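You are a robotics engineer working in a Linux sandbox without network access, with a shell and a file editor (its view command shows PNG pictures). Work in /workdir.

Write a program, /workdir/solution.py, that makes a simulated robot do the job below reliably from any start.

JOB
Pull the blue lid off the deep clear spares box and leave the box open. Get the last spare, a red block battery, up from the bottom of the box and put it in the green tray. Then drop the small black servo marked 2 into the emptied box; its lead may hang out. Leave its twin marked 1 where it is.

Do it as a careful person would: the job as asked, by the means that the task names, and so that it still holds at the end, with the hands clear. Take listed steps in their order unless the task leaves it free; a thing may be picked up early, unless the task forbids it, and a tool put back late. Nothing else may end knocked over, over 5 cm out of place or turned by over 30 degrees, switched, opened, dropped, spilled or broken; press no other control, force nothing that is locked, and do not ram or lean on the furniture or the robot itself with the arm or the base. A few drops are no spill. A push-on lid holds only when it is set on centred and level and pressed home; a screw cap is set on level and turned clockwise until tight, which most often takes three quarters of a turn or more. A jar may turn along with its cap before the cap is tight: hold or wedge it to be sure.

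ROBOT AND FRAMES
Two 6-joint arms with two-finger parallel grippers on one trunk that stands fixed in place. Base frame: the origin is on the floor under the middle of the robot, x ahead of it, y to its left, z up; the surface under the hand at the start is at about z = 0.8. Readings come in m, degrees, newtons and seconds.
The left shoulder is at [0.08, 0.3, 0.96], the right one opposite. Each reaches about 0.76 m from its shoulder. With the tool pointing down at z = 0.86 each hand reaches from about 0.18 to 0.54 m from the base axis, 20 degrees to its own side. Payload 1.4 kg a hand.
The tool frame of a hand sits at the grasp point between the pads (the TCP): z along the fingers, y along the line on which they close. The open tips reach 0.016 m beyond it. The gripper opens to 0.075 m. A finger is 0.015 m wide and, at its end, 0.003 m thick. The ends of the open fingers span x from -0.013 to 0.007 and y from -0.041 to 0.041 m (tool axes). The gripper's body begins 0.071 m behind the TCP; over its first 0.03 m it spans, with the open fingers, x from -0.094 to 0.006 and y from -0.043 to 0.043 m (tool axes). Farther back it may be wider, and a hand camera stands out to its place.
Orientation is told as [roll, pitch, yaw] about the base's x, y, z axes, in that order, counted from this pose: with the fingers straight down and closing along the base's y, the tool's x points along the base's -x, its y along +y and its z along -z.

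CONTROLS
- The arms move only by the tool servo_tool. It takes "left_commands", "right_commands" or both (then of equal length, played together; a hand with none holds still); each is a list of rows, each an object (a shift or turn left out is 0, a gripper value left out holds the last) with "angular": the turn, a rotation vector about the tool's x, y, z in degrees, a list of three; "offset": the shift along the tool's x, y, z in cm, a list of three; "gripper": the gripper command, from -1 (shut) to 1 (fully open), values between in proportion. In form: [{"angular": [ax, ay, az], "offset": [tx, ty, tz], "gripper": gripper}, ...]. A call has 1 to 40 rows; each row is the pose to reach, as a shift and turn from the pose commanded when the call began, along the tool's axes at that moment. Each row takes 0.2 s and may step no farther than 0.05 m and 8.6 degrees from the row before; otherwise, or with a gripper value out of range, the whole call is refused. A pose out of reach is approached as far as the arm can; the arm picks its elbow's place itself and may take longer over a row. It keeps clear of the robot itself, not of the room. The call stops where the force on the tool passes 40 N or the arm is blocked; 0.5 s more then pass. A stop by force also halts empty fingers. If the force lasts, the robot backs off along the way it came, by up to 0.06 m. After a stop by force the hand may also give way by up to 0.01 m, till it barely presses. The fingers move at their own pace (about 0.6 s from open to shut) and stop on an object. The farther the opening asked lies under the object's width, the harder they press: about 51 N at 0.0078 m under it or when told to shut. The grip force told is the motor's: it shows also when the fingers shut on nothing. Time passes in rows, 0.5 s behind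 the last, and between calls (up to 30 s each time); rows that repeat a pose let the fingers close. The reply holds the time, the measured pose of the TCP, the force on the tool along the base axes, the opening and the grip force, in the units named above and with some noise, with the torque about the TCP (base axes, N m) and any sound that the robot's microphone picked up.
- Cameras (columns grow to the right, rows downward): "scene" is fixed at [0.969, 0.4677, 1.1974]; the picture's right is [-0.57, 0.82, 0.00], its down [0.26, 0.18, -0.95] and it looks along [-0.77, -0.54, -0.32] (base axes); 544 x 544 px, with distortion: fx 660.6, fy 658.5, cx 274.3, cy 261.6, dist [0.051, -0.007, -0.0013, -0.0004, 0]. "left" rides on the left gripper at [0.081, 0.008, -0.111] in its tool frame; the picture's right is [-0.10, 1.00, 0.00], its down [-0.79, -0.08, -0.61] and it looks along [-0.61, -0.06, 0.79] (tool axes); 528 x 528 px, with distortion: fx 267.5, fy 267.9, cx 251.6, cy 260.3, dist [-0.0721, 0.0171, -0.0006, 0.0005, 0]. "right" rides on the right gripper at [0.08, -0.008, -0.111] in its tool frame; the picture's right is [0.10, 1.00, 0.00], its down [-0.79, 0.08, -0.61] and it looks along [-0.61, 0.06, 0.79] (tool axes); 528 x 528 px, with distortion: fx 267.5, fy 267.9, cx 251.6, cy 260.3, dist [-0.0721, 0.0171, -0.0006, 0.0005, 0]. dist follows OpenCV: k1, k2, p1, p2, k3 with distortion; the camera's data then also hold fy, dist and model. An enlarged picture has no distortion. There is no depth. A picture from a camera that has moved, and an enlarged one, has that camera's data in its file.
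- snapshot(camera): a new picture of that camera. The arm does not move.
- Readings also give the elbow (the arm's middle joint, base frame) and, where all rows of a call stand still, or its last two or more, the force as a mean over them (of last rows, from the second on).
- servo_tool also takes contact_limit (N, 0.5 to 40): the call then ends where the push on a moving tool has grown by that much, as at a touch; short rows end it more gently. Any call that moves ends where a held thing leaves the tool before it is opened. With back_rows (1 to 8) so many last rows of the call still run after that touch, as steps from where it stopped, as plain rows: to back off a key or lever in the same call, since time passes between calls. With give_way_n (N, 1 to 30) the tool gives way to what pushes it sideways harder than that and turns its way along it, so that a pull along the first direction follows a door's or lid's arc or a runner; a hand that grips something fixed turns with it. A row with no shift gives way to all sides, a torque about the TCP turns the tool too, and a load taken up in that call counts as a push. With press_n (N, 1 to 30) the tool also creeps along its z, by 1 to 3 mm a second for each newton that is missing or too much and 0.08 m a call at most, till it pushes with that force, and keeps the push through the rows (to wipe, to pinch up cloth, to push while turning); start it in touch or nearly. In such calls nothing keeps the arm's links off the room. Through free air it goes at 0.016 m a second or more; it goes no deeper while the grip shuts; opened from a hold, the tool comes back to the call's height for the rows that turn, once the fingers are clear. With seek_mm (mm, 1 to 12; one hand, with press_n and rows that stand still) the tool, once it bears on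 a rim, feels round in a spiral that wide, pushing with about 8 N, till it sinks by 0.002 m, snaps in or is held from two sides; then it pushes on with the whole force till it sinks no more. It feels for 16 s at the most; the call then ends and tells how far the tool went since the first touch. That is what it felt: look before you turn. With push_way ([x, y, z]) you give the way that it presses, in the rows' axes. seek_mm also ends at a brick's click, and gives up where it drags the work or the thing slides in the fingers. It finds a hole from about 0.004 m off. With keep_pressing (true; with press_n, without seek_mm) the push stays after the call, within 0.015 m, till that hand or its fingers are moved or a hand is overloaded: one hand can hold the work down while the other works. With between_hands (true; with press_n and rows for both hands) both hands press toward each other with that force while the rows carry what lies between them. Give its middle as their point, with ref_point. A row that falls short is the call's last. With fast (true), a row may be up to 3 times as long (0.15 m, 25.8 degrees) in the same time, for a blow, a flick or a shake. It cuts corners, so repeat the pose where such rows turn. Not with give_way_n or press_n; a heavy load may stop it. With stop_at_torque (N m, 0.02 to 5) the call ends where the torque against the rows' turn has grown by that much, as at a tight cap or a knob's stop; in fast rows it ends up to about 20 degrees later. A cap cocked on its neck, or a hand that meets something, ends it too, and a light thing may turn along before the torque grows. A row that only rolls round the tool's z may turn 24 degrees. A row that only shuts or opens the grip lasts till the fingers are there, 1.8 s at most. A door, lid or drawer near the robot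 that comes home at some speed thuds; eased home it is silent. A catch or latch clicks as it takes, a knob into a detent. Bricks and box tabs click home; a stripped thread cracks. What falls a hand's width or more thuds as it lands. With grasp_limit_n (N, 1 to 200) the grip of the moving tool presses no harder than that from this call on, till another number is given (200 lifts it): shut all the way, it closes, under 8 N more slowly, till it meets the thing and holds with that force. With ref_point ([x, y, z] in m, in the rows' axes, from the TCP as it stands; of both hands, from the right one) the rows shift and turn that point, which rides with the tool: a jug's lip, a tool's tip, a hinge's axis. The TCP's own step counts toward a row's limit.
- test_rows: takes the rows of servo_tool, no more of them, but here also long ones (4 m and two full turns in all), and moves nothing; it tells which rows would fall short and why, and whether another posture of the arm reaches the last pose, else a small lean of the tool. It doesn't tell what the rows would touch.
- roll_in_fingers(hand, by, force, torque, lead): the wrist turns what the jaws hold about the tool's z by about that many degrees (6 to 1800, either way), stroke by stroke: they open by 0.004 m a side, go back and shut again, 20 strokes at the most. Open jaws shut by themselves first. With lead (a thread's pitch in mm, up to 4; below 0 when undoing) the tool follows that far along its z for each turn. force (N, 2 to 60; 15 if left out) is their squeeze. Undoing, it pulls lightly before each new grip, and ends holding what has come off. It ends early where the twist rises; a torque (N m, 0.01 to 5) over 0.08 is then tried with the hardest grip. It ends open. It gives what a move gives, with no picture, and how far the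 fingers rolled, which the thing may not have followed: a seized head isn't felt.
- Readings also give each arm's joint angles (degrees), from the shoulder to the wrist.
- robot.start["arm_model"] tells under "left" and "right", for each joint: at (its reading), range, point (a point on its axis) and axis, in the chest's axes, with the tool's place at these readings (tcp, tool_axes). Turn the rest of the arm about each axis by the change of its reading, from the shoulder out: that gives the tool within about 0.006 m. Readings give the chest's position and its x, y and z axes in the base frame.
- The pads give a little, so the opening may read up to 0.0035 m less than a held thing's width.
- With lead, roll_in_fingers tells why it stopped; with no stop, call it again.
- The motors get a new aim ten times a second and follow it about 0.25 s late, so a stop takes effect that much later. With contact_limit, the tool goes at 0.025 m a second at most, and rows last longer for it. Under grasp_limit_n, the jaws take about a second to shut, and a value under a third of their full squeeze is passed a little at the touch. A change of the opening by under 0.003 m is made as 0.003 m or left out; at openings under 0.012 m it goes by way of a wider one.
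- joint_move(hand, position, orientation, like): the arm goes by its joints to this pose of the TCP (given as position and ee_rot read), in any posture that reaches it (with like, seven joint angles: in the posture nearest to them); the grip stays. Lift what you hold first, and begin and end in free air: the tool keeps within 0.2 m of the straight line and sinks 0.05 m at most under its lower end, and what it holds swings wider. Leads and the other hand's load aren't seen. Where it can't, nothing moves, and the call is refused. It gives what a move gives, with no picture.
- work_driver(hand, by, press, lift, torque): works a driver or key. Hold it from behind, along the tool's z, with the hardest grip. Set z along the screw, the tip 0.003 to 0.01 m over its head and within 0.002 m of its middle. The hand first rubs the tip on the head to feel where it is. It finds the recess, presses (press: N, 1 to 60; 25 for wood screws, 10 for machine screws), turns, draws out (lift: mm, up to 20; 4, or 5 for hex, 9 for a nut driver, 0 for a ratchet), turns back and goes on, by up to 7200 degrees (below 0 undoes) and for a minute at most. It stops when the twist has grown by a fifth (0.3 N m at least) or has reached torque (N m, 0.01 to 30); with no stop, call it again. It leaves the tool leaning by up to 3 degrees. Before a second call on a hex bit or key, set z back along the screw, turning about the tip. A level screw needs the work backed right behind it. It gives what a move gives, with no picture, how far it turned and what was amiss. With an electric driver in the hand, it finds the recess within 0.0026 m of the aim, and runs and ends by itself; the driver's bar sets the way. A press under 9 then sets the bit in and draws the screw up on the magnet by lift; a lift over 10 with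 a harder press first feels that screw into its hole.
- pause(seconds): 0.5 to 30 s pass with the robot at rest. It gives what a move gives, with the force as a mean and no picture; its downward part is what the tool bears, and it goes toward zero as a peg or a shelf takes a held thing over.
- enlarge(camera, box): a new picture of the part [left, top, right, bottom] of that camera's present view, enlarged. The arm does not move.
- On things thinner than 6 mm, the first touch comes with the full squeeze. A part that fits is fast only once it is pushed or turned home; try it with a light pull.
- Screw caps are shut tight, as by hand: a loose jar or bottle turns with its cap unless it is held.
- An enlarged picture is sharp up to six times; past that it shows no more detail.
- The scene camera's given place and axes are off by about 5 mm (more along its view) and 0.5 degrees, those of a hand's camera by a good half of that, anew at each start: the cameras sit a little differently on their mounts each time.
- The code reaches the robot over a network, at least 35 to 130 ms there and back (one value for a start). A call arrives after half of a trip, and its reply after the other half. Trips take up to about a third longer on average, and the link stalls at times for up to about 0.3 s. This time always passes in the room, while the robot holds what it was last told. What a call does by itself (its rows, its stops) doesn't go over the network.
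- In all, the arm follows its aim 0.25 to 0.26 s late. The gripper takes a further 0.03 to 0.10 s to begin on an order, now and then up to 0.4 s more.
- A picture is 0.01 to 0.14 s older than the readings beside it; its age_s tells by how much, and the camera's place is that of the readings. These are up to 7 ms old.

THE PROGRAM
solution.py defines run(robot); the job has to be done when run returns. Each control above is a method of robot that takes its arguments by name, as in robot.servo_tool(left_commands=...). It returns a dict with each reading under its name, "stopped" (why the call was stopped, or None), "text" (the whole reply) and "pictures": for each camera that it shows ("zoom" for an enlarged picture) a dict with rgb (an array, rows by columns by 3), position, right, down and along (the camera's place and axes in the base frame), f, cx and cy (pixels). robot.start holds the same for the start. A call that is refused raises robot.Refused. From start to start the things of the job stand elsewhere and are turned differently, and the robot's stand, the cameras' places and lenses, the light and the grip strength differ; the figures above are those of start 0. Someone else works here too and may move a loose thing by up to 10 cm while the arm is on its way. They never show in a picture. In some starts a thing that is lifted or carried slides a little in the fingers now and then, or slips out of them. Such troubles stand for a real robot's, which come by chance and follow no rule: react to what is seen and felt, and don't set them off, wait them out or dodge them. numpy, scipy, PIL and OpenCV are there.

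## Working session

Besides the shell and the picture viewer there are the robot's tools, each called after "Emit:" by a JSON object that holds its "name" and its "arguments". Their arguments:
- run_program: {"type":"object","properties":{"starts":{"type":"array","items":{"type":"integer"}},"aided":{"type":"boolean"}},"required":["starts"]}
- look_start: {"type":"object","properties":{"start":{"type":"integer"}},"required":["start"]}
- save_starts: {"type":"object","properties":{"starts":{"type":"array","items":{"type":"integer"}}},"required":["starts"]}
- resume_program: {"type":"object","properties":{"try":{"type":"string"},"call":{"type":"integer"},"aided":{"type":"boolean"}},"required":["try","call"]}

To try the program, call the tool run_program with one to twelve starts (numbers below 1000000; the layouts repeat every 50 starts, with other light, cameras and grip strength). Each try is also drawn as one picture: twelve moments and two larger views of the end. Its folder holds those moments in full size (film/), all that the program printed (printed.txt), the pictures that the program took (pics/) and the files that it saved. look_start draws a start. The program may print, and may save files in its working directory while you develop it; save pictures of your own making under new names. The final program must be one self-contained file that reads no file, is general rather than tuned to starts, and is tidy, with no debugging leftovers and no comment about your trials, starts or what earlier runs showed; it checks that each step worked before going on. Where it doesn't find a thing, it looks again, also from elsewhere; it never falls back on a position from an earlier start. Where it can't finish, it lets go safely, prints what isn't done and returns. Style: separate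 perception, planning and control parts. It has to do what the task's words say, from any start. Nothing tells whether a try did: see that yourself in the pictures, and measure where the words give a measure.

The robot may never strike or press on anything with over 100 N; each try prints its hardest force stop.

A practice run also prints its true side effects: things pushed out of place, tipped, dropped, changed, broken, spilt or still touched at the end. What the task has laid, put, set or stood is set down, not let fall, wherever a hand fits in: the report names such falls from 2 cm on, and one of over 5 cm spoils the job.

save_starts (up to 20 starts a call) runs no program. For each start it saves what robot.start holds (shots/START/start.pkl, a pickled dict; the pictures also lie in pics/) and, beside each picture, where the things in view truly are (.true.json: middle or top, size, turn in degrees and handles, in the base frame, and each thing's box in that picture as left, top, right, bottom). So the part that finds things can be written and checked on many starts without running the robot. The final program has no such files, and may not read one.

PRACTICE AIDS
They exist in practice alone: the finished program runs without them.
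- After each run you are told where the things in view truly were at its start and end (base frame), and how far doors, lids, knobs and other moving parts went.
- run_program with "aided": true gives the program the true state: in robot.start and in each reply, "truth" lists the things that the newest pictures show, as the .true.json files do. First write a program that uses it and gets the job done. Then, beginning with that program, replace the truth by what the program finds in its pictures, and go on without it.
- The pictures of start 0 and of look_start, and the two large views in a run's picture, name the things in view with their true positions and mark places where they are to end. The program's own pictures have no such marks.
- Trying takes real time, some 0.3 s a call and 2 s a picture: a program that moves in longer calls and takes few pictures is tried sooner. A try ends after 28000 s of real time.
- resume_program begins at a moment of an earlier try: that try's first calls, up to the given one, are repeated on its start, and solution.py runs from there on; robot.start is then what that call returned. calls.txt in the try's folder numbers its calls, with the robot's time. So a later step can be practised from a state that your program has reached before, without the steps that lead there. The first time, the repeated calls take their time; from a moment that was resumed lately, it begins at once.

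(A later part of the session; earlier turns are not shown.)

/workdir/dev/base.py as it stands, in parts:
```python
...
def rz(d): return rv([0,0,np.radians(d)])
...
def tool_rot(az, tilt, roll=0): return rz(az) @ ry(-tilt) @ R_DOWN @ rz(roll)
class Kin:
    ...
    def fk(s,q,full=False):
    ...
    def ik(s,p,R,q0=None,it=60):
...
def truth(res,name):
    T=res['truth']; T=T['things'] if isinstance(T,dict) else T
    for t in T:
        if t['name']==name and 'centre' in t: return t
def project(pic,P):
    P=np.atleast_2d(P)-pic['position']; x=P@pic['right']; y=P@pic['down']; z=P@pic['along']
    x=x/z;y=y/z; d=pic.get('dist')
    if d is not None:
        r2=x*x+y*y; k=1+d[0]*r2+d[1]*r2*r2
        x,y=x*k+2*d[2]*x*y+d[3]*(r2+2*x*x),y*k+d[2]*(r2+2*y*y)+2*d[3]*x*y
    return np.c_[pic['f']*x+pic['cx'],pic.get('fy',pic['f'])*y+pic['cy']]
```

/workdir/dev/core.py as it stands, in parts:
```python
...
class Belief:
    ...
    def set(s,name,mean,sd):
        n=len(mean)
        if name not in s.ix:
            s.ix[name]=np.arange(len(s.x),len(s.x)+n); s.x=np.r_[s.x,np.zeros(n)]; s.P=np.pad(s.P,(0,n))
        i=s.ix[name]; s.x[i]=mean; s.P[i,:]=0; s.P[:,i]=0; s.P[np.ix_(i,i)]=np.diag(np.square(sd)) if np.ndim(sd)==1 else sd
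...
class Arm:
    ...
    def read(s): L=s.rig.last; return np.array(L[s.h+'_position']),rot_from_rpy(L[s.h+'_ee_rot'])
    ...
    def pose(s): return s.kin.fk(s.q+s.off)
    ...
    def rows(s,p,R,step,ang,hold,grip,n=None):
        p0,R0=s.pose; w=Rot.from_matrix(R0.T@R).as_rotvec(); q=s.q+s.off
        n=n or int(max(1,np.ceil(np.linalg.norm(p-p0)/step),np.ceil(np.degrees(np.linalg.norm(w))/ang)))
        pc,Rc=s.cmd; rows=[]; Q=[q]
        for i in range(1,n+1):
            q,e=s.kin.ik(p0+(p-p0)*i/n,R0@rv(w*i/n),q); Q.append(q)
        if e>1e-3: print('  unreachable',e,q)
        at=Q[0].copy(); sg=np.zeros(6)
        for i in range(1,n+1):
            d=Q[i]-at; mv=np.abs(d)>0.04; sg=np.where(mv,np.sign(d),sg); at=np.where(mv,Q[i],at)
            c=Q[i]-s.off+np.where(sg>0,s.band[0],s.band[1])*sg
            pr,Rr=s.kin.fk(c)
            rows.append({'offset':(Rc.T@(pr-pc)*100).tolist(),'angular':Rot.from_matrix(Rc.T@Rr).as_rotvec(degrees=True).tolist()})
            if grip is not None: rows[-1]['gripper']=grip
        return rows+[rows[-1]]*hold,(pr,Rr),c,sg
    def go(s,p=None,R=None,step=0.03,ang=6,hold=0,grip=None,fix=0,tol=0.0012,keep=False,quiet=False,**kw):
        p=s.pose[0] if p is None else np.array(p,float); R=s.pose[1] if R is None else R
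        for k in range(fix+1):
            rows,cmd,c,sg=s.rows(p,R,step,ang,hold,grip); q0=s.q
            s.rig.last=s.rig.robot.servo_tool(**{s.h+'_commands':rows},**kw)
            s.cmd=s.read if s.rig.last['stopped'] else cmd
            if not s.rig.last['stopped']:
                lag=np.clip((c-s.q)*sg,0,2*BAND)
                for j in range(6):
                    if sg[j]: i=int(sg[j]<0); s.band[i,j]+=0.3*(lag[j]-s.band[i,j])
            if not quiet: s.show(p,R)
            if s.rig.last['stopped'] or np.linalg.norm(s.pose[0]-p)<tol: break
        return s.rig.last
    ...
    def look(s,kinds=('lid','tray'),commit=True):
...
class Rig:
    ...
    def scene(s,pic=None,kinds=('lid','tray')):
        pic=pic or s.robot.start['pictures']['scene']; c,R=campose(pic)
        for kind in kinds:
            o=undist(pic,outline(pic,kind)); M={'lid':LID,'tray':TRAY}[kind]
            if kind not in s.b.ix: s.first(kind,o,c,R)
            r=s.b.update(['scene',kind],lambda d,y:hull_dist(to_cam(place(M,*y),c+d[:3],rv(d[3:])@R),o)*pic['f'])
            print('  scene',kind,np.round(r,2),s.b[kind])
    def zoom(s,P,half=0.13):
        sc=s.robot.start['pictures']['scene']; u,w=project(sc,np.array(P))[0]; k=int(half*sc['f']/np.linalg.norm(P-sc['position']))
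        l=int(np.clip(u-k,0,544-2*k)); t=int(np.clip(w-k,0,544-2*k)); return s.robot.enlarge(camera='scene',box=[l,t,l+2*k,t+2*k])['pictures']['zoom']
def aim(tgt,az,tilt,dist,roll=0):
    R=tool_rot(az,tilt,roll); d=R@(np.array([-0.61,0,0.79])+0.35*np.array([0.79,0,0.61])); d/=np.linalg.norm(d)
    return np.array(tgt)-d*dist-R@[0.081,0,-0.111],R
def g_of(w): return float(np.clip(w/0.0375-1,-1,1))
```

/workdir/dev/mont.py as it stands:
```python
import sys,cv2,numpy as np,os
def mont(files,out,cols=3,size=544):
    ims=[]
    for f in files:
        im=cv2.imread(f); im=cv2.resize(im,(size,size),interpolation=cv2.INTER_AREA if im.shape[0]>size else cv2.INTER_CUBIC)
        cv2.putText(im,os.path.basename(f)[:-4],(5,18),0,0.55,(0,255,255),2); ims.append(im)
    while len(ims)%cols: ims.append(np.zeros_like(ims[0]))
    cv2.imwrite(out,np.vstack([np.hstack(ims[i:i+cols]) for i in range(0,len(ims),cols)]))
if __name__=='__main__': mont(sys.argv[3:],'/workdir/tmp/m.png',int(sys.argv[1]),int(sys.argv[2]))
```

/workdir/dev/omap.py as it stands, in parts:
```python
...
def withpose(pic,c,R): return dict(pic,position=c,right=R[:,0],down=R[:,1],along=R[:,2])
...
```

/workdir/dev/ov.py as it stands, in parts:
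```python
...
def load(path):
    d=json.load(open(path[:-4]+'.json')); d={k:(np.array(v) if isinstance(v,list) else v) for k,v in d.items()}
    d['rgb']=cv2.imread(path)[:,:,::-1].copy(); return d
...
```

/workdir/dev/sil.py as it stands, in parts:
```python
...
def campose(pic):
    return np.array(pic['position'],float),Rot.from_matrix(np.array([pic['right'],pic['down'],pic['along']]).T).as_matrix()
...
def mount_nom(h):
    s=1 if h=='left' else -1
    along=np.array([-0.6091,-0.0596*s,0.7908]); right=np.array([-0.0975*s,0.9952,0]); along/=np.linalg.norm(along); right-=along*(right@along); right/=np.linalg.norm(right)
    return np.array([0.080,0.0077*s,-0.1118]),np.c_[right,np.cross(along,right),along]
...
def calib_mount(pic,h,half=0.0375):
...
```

View /workdir/tmp/m.png

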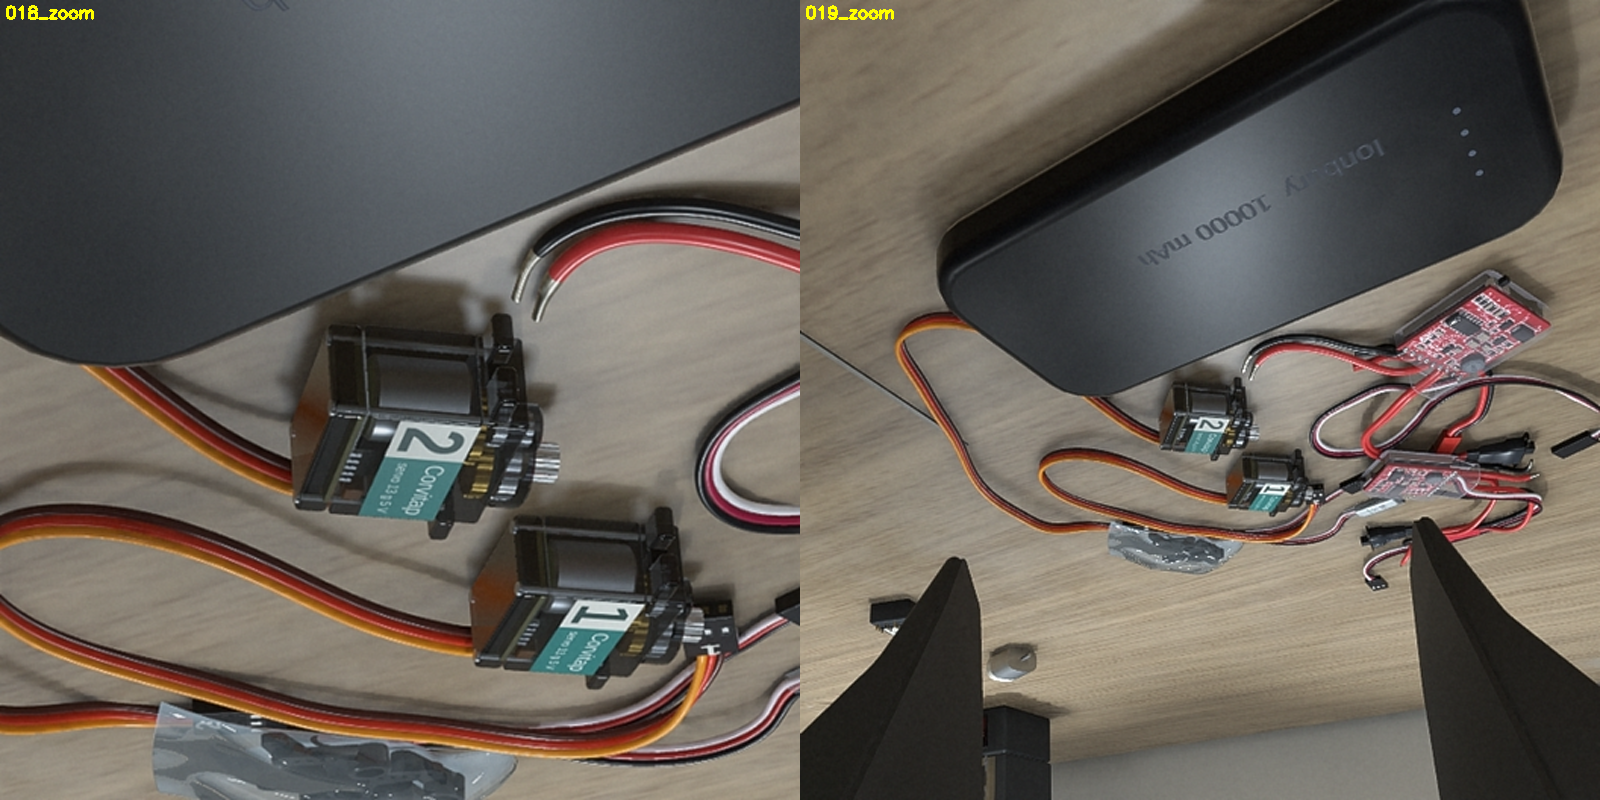

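```bash
cd /workdir; cat > dev/e11.py <<'EOF'
def polar(A,r,az,z): return np.r_[A.kin.pt[0][:2]+r*np.array([np.cos(np.radians(az)),np.sin(np.radians(az))]),z]
def run(robot):
    g=Rig(robot); B=g.L
    T=lambda n:truth(robot.start,n)
    c=T('lid')['centre']; g.b.set('lid',[c[0],c[1],90],np.array([.0005,.0005,.3]))
    g.scene(); x,y,_=g.b['lid']
    B.go([0.36,0.30,0.96],tool_rot(0,5),quiet=True); B.go(*aim([x,y,.86],-45,30,.30),quiet=True); B.look()
    B.go(*aim([x,y+.04,.86],-70,45,.25),quiet=True); B.look()
    B.go(polar(B,.57,-5,.93),tool_rot(-5,45),quiet=True,grip=g_of(.03))
    for t,roll in((45,0),(52,0),(56,0),(60,0),(64,0),(60,15),(60,-15)):
        R=tool_rot(-5,t,roll)
        B.go(polar(B,.60,-5,.85),R,quiet=True)
        B.go(polar(B,.60,-5,.803 if t<58 else .812),R,step=.003); print('  ',t,roll,B.pose[0][2],(B.pose[0]+B.pose[1]@[.087,.008,-.122])[2], np.degrees(np.arccos(-B.pose[1][2,2]))); g.zoom(B.pose[0]-[.07,0,-.02],.12)
        B.go(polar(B,.60,-5,.85),R,quiet=True)
EOF
cat dev/base.py dev/sil.py dev/core.py dev/e11.py > solution.py
```

```text
(no output)
```

Emit:
{"name": "run_program", "arguments": {"starts": [2], "aided": true}}

```text
start 2: the program crashed; ended at 22 s after 16 calls; force stops 0; side effects: none; picture: runs/018_start2/film.png
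truly, at the start (base frame, m): spares box middle [0.48, -0.15, 0.83], turned -90.0 degrees; block battery middle [0.48, -0.18, 0.828], turned -90.0 degrees; passed parts tray top [0.405, 0.061, 0.803], turned -113.0 degrees; number two micro servo middle [0.735, 0.048, 0.806], turned -39.0 degrees; lid middle [0.48, -0.15, 0.859], turned -90.0 degrees; passed parts tray middle [0.405, 0.061, 0.811], turned -113.0 degrees; brass standoff middle [0.647, 0.333, 0.802], turned -50.0 degrees; wire offcut middle [0.65, -0.361, 0.801], turned -80.0 degrees; small nylon gear middle [0.68, 0.27, 0.804], turned -90.0 degrees; splitter board middle [0.665, -0.175, 0.804], turned -102.0 degrees; wire offcut middle [0.685, -0.381, 0.801], turned -30.0 degrees; power bank middle [0.661, 0.087, 0.807], turned -84.0 degrees; splitter board middle [0.74, -0.25, 0.804], turned -82.0 degrees; cable tie middle [0.666, -0.035, 0.802], turned 91.0 degrees; battery pack middle [0.685, 0.55, 0.829], turned -80.0 degrees; big speed controller middle [0.735, 0.129, 0.805], turned -63.0 degrees
truly, at the end (base frame, m): spares box middle [0.48, -0.15, 0.83], turned -90.0 degrees; block battery middle [0.48, -0.18, 0.828], turned -90.0 degrees; passed parts tray top [0.405, 0.061, 0.803], turned -113.0 degrees; number two micro servo middle [0.735, 0.048, 0.806], turned -39.0 degrees; small nylon gear middle [0.682, 0.271, 0.804], turned -89.0 degrees; brass standoff middle [0.647, 0.333, 0.802], turned -50.0 degrees; big controller brake switch middle [0.717, 0.142, 0.804], slid to 0.0 (shut 0.0, open 0.002); big speed controller middle [0.735, 0.129, 0.805], turned -63.0 degrees; capacitor wire middle [0.733, 0.106, 0.802]; capacitor wire middle [0.736, 0.106, 0.803]; power bank middle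 [0.661, 0.087, 0.807], turned -84.0 degrees; battery lead middle [0.774, 0.127, 0.802]; motor wire middle [0.727, 0.091, 0.804]; motor wire middle [0.721, 0.089, 0.803]; signal lead middle [0.777, 0.118, 0.803]; lid middle [0.48, -0.15, 0.859], turned -90.0 degrees
truly, parts that move: number two servo shaft turns from -90 (shut) to 90 (open) degrees: 20 at the start, 20 to 20 on the way, 20 at the end; pulse knob turns from 0 (shut) to 270 (open) degrees: 67.5 at the start, 67.5 to 67.5 on the way, 67.5 at the end; big controller brake switch slides from 0 (shut) to 2 (open) mm: 0 at the start, 0 to 0 on the way, 0 at the end
  scene lid [0.08 1.26] [ 0.48   -0.15   90.0493]
  scene tray [0.23 0.4 ] [ 0.4034  0.0631 66.8042]
  look left lid 115 [0.11 1.76] [ 0.48   -0.15   90.0302] [ 0.4 -0.4  0.8  0.2  1.7  2.5] [ 0.03 -0.01  0.02  0.02  0.03  0.01]
  look left lid 107 [0.11 1.74] [ 0.48   -0.15   90.0708] [ 0.2 -0.7  1.1  0.1  1.4  2.2] [-0.02 -0.09  0.03  0.11 -0.02 -0.06]
  look left tray 31 [0.06 2.43] [ 0.4042  0.0626 67.0826] [ 0.2 -0.7  1.2  0.   1.3  2.2] [-0.02 -0.1   0.03  0.12 -0.01 -0.07]
16.2 l [0.6595 0.2484 0.8157] e=[ 1.8  0.7 12.7][ 0.1 -0.8 -0.1] F=[-3.5, 0.1, 5.8] op=0.0304 gf=0.1 q=[ 5. 54. 74.  6. 89. -2.]  
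   45 0 0.815659816520117 0.8384648517345376 45.763952725063646
22.2 l [0.6603 0.2473 0.8145] e=[ 2.7 -0.4 11.5][-0.1 -1.4 -0.1] F=[-0.8, -0.3, 4.0] op=0.0304 gf=0.0 q=[  5.  51.  85. -10.  89.  -2.]  
   52 0 0.8145185241967425 0.8173861554237359 53.409045940862335
Traceback (most recent call last):
  File "solution.py", line 287, in run
    B.go(polar(B,.60,-5,.85),R,quiet=True)
    ~~~~^^^^^^^^^^^^^^^^^^^^^^^^^^^^^^^^^^
  File "solution.py", line 219, in go
    s.rig.last=s.rig.robot.servo_tool(**{s.h+'_commands':rows},**kw)
               ~~~~~~~~~~~~~~~~~~~~~~^^^^^^^^^^^^^^^^^^^^^^^^^^^^^^^
Refused: row 1 steps farther than a row can; nothing moved
```

```bash
cd /workdir; D=$(ls -d runs/* | tail -1); python3 dev/mont.py 4 400 $(ls $D/pics/*zoom.png)
```

```text
(no output)
```

View /workdir/tmp/m.png

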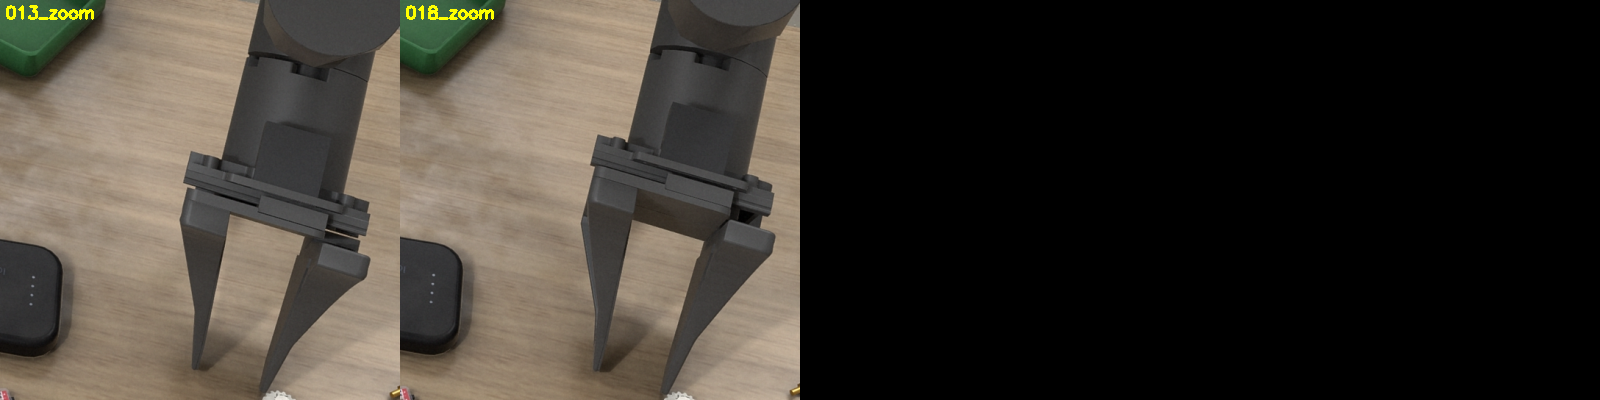

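```bash
cd /workdir; python3 - <<'EOF'
s=open('dev/core.py').read()
s=s.replace("        return rows+[rows[-1]]*hold,(pr,Rr),c,sg","""        out=[]; o=np.zeros(3); a=np.zeros(3)
        for r in rows:
            o2,a2=np.array(r['offset']),np.array(r['angular']); k=int(np.ceil(max(np.linalg.norm(o2-o)/4.5,np.linalg.norm(a2-a)/8,1e-6)))
            out+=[dict(r,offset=(o+(o2-o)*j/k).tolist(),angular=(a+(a2-a)*j/k).tolist()) for j in range(1,k+1)]; o,a=o2,a2
        rows=out
        return rows+[rows[-1]]*hold,(pr,Rr),c,sg""")
s=s.replace("if not s.rig.last['stopped']:\n                lag","if not s.rig.last['stopped'] and np.linalg.norm(s.pose[0]-p)<.005:\n                lag")
open('dev/core.py','w').write(s)
EOF
sed -i 's/polar(B,.60,-5/polar(B,.55,-5/g; s/((45,0),(52,0),(56,0)/((52,0),(56,0)/' dev/e11.py; cat dev/base.py dev/sil.py dev/core.py dev/e11.py > solution.py
```

```text
(no output)
```

Emit:
{"name": "run_program", "arguments": {"starts": [2], "aided": true}}

```text
start 2: the program ran to its end; ended at 45 s after 32 calls; force stops 0; side effects: none; picture: runs/019_start2/film.png
truly, at the start (base frame, m): spares box middle [0.48, -0.15, 0.83], turned -90.0 degrees; block battery middle [0.48, -0.18, 0.828], turned -90.0 degrees; passed parts tray top [0.405, 0.061, 0.803], turned -113.0 degrees; number two micro servo middle [0.735, 0.048, 0.806], turned -39.0 degrees; lid middle [0.48, -0.15, 0.859], turned -90.0 degrees; passed parts tray middle [0.405, 0.061, 0.811], turned -113.0 degrees; brass standoff middle [0.647, 0.333, 0.802], turned -50.0 degrees; wire offcut middle [0.65, -0.361, 0.801], turned -80.0 degrees; small nylon gear middle [0.68, 0.27, 0.804], turned -90.0 degrees; splitter board middle [0.665, -0.175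, 0.804], turned -102.0 degrees; wire offcut middle [0.685, -0.381, 0.801], turned -30.0 degrees; power bank middle [0.661, 0.087, 0.807], turned -84.0 degrees; splitter board middle [0.74, -0.25, 0.804], turned -82.0 degrees; cable tie middle [0.666, -0.035, 0.802], turned 91.0 degrees; battery pack middle [0.685, 0.55, 0.829], turned -80.0 degrees; big speed controller middle [0.735, 0.129, 0.805], turned -63.0 degrees
truly, at the end (base frame, m): spares box middle [0.48, -0.15, 0.83], turned -90.0 degrees; block battery middle [0.48, -0.18, 0.828], turned -90.0 degrees; passed parts tray top [0.405, 0.061, 0.803], turned -113.0 degrees; number two micro servo middle [0.735, 0.048, 0.806], turned -39.0 degrees; small nylon gear middle [0.68, 0.27, 0.804], turned -90.0 degrees; brass standoff middle [0.647, 0.333, 0.802], turned -50.0 degrees; lid middle [0.48, -0.15, 0.859], turned -90.0 degrees; power bank middle [0.661, 0.087, 0.807], turned -84.0 degrees; big speed controller middle [0.735, 0.129, 0.805], turned -63.0 degrees; capacitor wire middle [0.733, 0.106, 0.802]; capacitor wire middle [0.736, 0.106, 0.803]; motor wire middle [0.721, 0.089, 0.803]; motor wire middle [0.727, 0.091, 0.804]; battery lead middle [0.774, 0.127, 0.802]; signal lead middle [0.777, 0.118, 0.803]; pulse knob middle [0.837, 0.295, 0.833], turned to 67.5 degrees (shut 0.0, open 270.0)
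truly, parts that move: number two servo shaft turns from -90 (shut) to 90 (open) degrees: 20 at the start, 20 to 20 on the way, 20 at the end; pulse knob turns from 0 (shut) to 270 (open) degrees: 67.5 at the start, 67.5 to 67.5 on the way, 67.5 at the end
  scene lid [0.08 1.26] [ 0.48   -0.15   90.0493]
  scene tray [0.23 0.4 ] [ 0.4034  0.0631 66.8042]
  look left lid 115 [0.11 1.76] [ 0.48   -0.15   90.0302] [ 0.4 -0.4  0.8  0.2  1.7  2.5] [ 0.03 -0.01  0.02  0.02  0.03  0.01]
  look left lid 107 [0.11 1.74] [ 0.48   -0.15   90.0708] [ 0.2 -0.7  1.1  0.1  1.4  2.2] [-0.02 -0.09  0.03  0.11 -0.02 -0.06]
  look left tray 31 [0.06 2.43] [ 0.4042  0.0626 67.0826] [ 0.2 -0.7  1.2  0.   1.3  2.2] [-0.02 -0.1   0.03  0.12 -0.01 -0.07]
16.4 l [0.6091 0.2534 0.8141] e=[ 1.3  1.3 11.1][-0.1 -0.7  0.1] F=[-4.1, 0.0, 6.1] op=0.0304 gf=0.1 q=[  5.  42. 102. -17.  89.  -2.]  
   52 0 0.8140731844240127 0.8186709022261827 52.74640527609213
22.1 l [0.6072 0.2519 0.8148] e=[-0.6 -0.2 11.8][ 0.   0.3 -0.1] F=[-4.2, 0.2, 9.2] op=0.0304 gf=0.0 q=[  5.  42. 105. -23.  89.  -2.]  
   56 0 0.8148157691019907 0.8117865805889715 55.664570281110834
27.3 l [0.6068 0.2528 0.8266] e=[-1.   0.7 14.6][ 0.  -0.1 -0.2] F=[-6.3, 0.1, 11.9] op=0.0304 gf=0.1 q=[  5.  40. 109. -30.  88.  -2.]  
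   60 0 0.8265505106130763 0.8120819179449673 60.050218097691555
32.6 l [0.6067 0.2516 0.8366] e=[-1.1 -0.5 24.6][-0.  -0.  -0.1] F=[-9.2, 0.3, 21.5] op=0.0304 gf=0.1 q=[  5.  39. 112. -36.  89.  -2.]  
   64 0 0.8365514713325071 0.8117379212576539 64.03695889634238
38.0 l [0.6056 0.2545 0.8229] e=[-2.2  2.4 10.9][0.5 0.2 0.5] F=[-6.7, 0.5, 11.0] op=0.0304 gf=0.1 q=[  6.  40. 109. -30.  91. -17.]  
   60 15 0.822929701562416 0.8139241325541762 59.71633172836378
44.0 l [0.6064 0.2515 0.8238] e=[-1.4 -0.6 11.8][-0.   0.2 -0.1] F=[-6.3, 1.1, 11.0] op=0.0304 gf=0.0 q=[  3.  40. 109. -30.  87.  12.]  
   60 -15 0.8237859972900619 0.8107080815299951 59.812116013955105
```

```bash
cd /workdir; cat > dev/p23.py <<'EOF'
import sys; sys.path.insert(0,'/workdir/dev')
from omap import *
ims=[]
for f in('018_zoom','013_zoom'):
    pic=load(f'runs/017_start2/pics/{f}.png')
    # correct by known offsets
    S=pickle.load(open('shots/2/start.pkl','rb')); K=Kin(S,'left'); cm,Rm=mount_nom('left')
    t=calib_mount(S['pictures']['left'],'left')[0]
    c,R=campose(pic); Rt=R@Rm.T; q,e=K.ik(c-Rt@cm,Rt,[20,55,40,55,90,0]); p,Rt=K.fk(q+[.2,-.9,1.3,-.1,1.2,2.3])
    pic=withpose(pic,p+Rt@(cm+t),Rt@Rm)
    res=.0001; n=700
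    a,b=np.meshgrid((n/2-np.arange(n))*res,(n/2-np.arange(n))*res,indexing='ij')
    P=np.c_[a.ravel(),b.ravel(),np.zeros(n*n)]@rz(-39).T+[.735,.048,.812]
    U=project(pic,P).astype(np.float32); im=cv2.remap(pic['rgb'],U[:,0].reshape(n,n),U[:,1].reshape(n,n),cv2.INTER_CUBIC)[:,:,::-1].copy()
    im=(255*(im/255.)**.7).astype(np.uint8)
    for k in range(50,700,100):
        cv2.line(im,(k,0),(k,n),(255,255,0),1); cv2.line(im,(0,k),(n,k),(255,255,0),1)
    ims.append(im)
cv2.imwrite('tmp/m.png',np.hstack(ims))
EOF
python3 dev/p23.py
```

```text
(no output)
```

View /workdir/tmp/m.png

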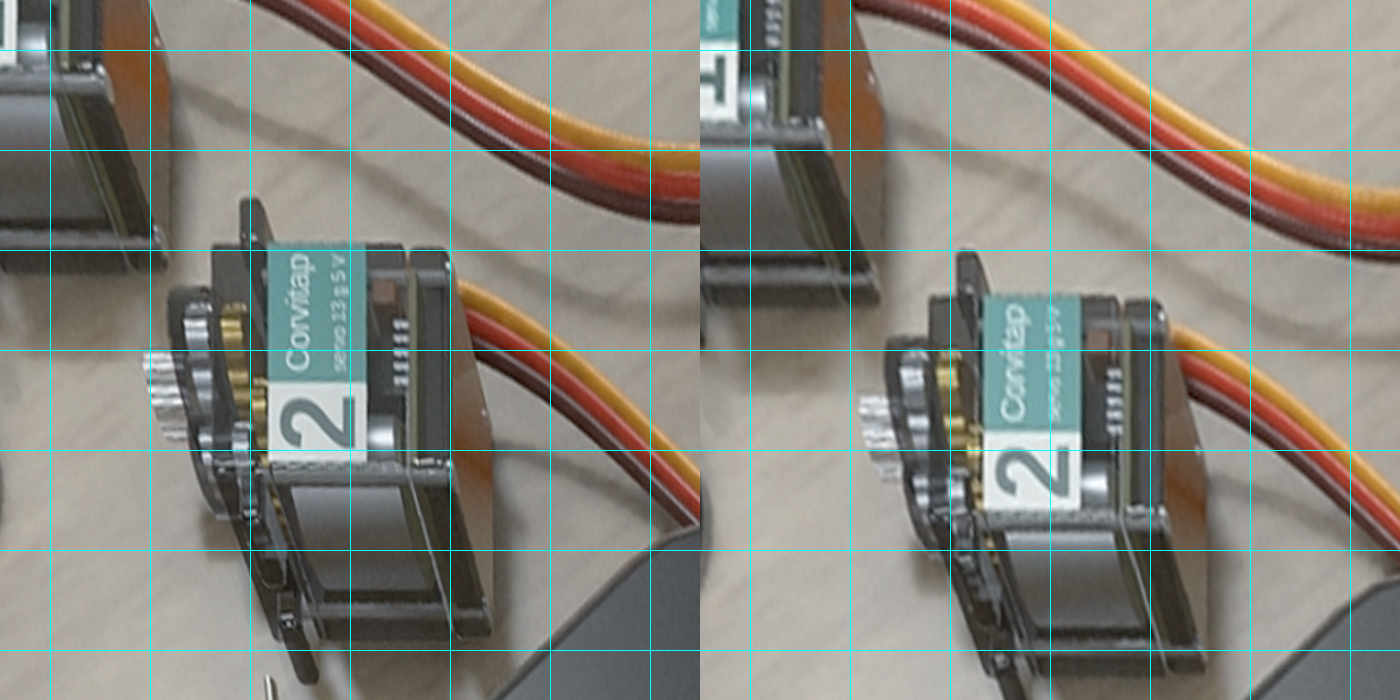

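```bash
cd /workdir; cat > dev/p24.py <<'EOF'
exec(open('/workdir/dev/base.py').read())
from scipy.optimize import minimize
S=pickle.load(open('shots/2/start.pkl','rb'))
K={h:Kin(S,h) for h in('left','right')}
def cube(h):
    s=1 if h=='left' else -1
    return np.array([.087,.008*s,-.122])
def evalq(h,q,C,yaw,w0=.036):
    p,R=K[h].fk(q); F=rz(yaw); 
    cam=p+R@cube(h)
    low=min((p+R@[.007,s*(w0/2+t),.016])[2] for s in(-1,1) for t in(0,.003))
    # overlap: farthest point of the finger's end edge that is under z=0.810, at grip width
    ov=[]
    for s in(-1,1):
        A=F.T@(p+R@[.007,s*.012,.016]-C); B=F.T@(p+R@[-.005,s*.012,.016]-C)
        t=np.clip((0.004-A[2])/(B[2]-A[2]),-3,1); ov.append((A+(B-A)*t)[0]+.0113 if t>=0 else A[0]+.0113+t*.03)
    y=F.T@R[:,1]; mid=F.T@(p+R@[.002,0,.016]-C)
    return p,R,cam[2],low,ov,np.degrees(np.arctan2(y[0],y[1])),np.degrees(np.arcsin(y[2])),mid[1]
for h,C in(('left',[.735,.048,.806]),('left',[.735,.098,.806]),('left',[.685,-.002,.806]),('right',[.685,-.002,.806])):
  C=np.array(C)
  for q3min in(31,22):
    for maxinc,maxyaw in((0.1,2),(0.1,12),(12,5),(20,5),(27,5)):
        best=None
        for r0 in(-20,20):
            d=C[:2]-K[h].pt[0][:2]
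            x0=np.array([-np.degrees(np.arctan2(d[1],d[0])),75,35,10,90,r0,0])
            def cons(x):
                p,R,cz,low,ov,yw,inc,mid=evalq(h,x[:6],C,-39)
                return np.r_[(cz-.8135-abs(inc)*.00008)*1e3,(low-.8005)*1e3,np.array(ov)*1e3-x[6],maxinc-inc,maxinc+inc,maxyaw-yw,maxyaw+yw,1-(mid-.002)*1e3,1+(mid-.002)*1e3,x[2]-q3min]
            r=minimize(lambda x:-x[6],x0,constraints={'type':'ineq','fun':cons},method='SLSQP',options={'maxiter':200,'eps':1e-3})
            if cons(r.x).min()>-.1 and(best is None or r.fun<best.fun):best=r
        if best is None: print(h,'none'); continue
        p,R,cz,low,ov,yw,inc,mid=evalq(h,best.x[:6],C,-39)
        print(h,C[:2],q3min,maxinc,maxyaw,'ov',np.round(np.array(ov)*1e3,1),'q',best.x[:6].round(0),'tilt',round(np.degrees(np.arccos(-R[2,2])),1),'inc',round(inc),'yaw',round(yw),'tcpz',round(p[2],4))
EOF
python3 dev/p24.py
```

```text
left [0.735 0.048] 31 0.1 2 ov [4.7 3.9] q [ 17.  78.  31.  14.  73. -11.] tilt 58.6 inc 0 yaw -2 tcpz 0.8243
left [0.735 0.048] 31 0.1 12 ov [14.  9.] q [19. 79. 31. 12. 83. -4.] tilt 58.6 inc 0 yaw -12 tcpz 0.8243
left [0.735 0.048] 31 12 5 ov [17.8 12.8] q [ 20.  79.  31.  12.  84. -17.] tilt 58.7 inc 11 yaw -5 tcpz 0.8218
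left [0.735 0.048] 31 20 5 ov [20.7 16.8] q [ 20.  79.  31.  11.  81. -25.] tilt 59.2 inc 17 yaw 1 tcpz 0.8204
left [0.735 0.048] 31 27 5 ov [20.7 16.8] q [ 20.  79.  31.  11.  81. -25.] tilt 59.2 inc 17 yaw 2 tcpz 0.8204
left [0.735 0.048] 22 0.1 2 ov [9.6 8.8] q [ 17.  83.  22.  18.  73. -11.] tilt 58.6 inc 0 yaw -2 tcpz 0.8243
left [0.735 0.048] 22 0.1 12 ov [ 1.9 -3.1] q [ 21.  86.  22. -29.  84.   1.] tilt 101.1 inc 0 yaw -12 tcpz 0.9635
left [0.735 0.048] 22 12 5 ov [-3.5 -5.5] q [ 19.  86.  22. -27.  73. -10.] tilt 98.5 inc 12 yaw -5 tcpz 0.9536
left [0.735 0.048] 22 20 5 ov [25.8 21.6] q [ 20.  84.  22.  15.  82. -24.] tilt 59.2 inc 17 yaw 1 tcpz 0.8204
left [0.735 0.048] 22 27 5 ov [25.8 21.6] q [ 20.  84.  22.  15.  82. -24.] tilt 59.2 inc 17 yaw 1 tcpz 0.8204
left [0.735 0.098] 31 0.1 2 ov [17.8 17. ] q [ 12.  78.  31.  15.  69. -13.] tilt 58.6 inc 0 yaw -2 tcpz 0.8243
left [0.735 0.098] 31 0.1 12 ov [29.5 24.5] q [15. 78. 31. 12. 80. -6.] tilt 58.6 inc 0 yaw -12 tcpz 0.8243
left [0.735 0.098] 31 12 5 ov [7.2 5.1] q [ 15.  82.  31. -31.  69.  -9.] tilt 97.7 inc 12 yaw -5 tcpz 0.9503
left [0.735 0.098] 31 20 5 ov [38.9 33.4] q [ 17.  79.  31.  11.  82. -25.] tilt 59.2 inc 17 yaw -2 tcpz 0.8204
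left [0.735 0.098] 31 27 5 ov [38.9 33.4] q [ 17.  79.  31.  11.  82. -25.] tilt 59.2 inc 17 yaw -2 tcpz 0.8204
left [0.735 0.098] 22 0.1 2 ov [22.9 22.1] q [ 13.  83.  22.  19.  69. -13.] tilt 58.6 inc 0 yaw -2 tcpz 0.8243
left [0.735 0.098] 22 0.1 12 ov [34.4 29.4] q [15. 83. 22. 17. 80. -6.] tilt 58.6 inc 0 yaw -12 tcpz 0.8243
left [0.735 0.098] 22 12 5 ov [39.7 34.5] q [ 16.  83.  22.  16.  81. -20.] tilt 58.7 inc 12 yaw -5 tcpz 0.8216
left [0.735 0.098] 22 20 5 ov [43.6 38.3] q [ 17.  84.  22.  15.  81. -25.] tilt 59.2 inc 17 yaw -2 tcpz 0.8204
left [0.735 0.098] 22 27 5 ov [43.7 38.3] q [ 17.  84.  22.  15.  81. -25.] tilt 59.2 inc 17 yaw -2 tcpz 0.8204
left [ 0.685 -0.002] 31 0.1 2 ov [36.8 35.9] q [24. 78. 31. 13. 79. -7.] tilt 58.6 inc 0 yaw -2 tcpz 0.8243
left [ 0.685 -0.002] 31 0.1 12 ov [41.5 37.5] q [26. 79. 31. 12. 87. -2.] tilt 58.6 inc 0 yaw -10 tcpz 0.8243
left [ 0.685 -0.002] 31 12 5 ov [43.5 41.5] q [ 26.  79.  31.  12.  82. -19.] tilt 58.7 inc 12 yaw 3 tcpz 0.8216
left [ 0.685 -0.002] 31 20 5 ov [47.3 44.9] q [ 26.  79.  31.  11.  84. -23.] tilt 59.2 inc 17 yaw 5 tcpz 0.8204
left [ 0.685 -0.002] 31 27 5 ov [47.3 44.9] q [ 26.  79.  31.  11.  84. -23.] tilt 59.2 inc 17 yaw 5 tcpz 0.8204
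left [ 0.685 -0.002] 22 0.1 2 ov [41.5 40.6] q [24. 83. 22. 17. 79. -7.] tilt 58.6 inc 0 yaw -2 tcpz 0.8243
left [ 0.685 -0.002] 22 0.1 12 ov [46.1 42.1] q [26. 83. 22. 16. 87. -2.] tilt 58.6 inc 0 yaw -9 tcpz 0.8243
left [ 0.685 -0.002] 22 12 5 ov [48.4 46.1] q [ 26.  83.  22.  16.  83. -18.] tilt 58.7 inc 12 yaw 2 tcpz 0.8216
left [ 0.685 -0.002] 22 20 5 ov [51.9 49.5] q [ 26.  84.  22.  15.  84. -23.] tilt 59.2 inc 17 yaw 5 tcpz 0.8204
left [ 0.685 -0.002] 22 27 5 ov [51.9 49.5] q [ 26.  84.  22.  15.  84. -23.] tilt 59.2 inc 17 yaw 5 tcpz 0.8204
right none
right [ 0.685 -0.002] 31 0.1 12 ov [-54.8 -59.8] q [ 38.  82.  31. -28. 155.  -5.] tilt 92.4 inc 0 yaw -12 tcpz 0.9307
right [ 0.685 -0.002] 31 12 5 ov [-126.4 -128.4] q [ 44.  82.  31. -18. 168.  16.] tilt 89.1 inc 12 yaw -5 tcpz 0.9088
right [ 0.685 -0.002] 31 20 5 ov [-79.5 -81.5] q [ 39.  82.  31. -10. 162.  32.] tilt 86.2 inc 20 yaw -5 tcpz 0.8924
right [ 0.685 -0.002] 31 27 5 ov [31.4  6.8] q [ 31.  79.  31.  21. 131.  61.] tilt 60.3 inc 27 yaw -5 tcpz 0.8232
right none
right [ 0.685 -0.002] 22 0.1 12 ov [-36.3 -41.3] q [ 36.  86.  22. -24. 153.  -5.] tilt 92.8 inc 0 yaw -12 tcpz 0.9326
right [ 0.685 -0.002] 22 12 5 ov [-93.9 -96. ] q [ 41.  86.  22. -13. 165.  17.] tilt 88.7 inc 12 yaw -5 tcpz 0.9073
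right [ 0.685 -0.002] 22 20 5 ov [-44.5 -57. ] q [ 39.  81.  22.  38. 138.  66.] tilt 58.3 inc 20 yaw -5 tcpz 0.8215
right [ 0.685 -0.002] 22 27 5 ov [46.3 21.7] q [ 30.  83.  22.  25. 130.  60.] tilt 60.3 inc 27 yaw -5 tcpz 0.8232
```

```bash
cd /workdir; python3 dev/mont.py 7 220 $(for i in $(seq 0 34); do echo shots/$i/pics/000_left.png; done)
```

```text
(no output)
```

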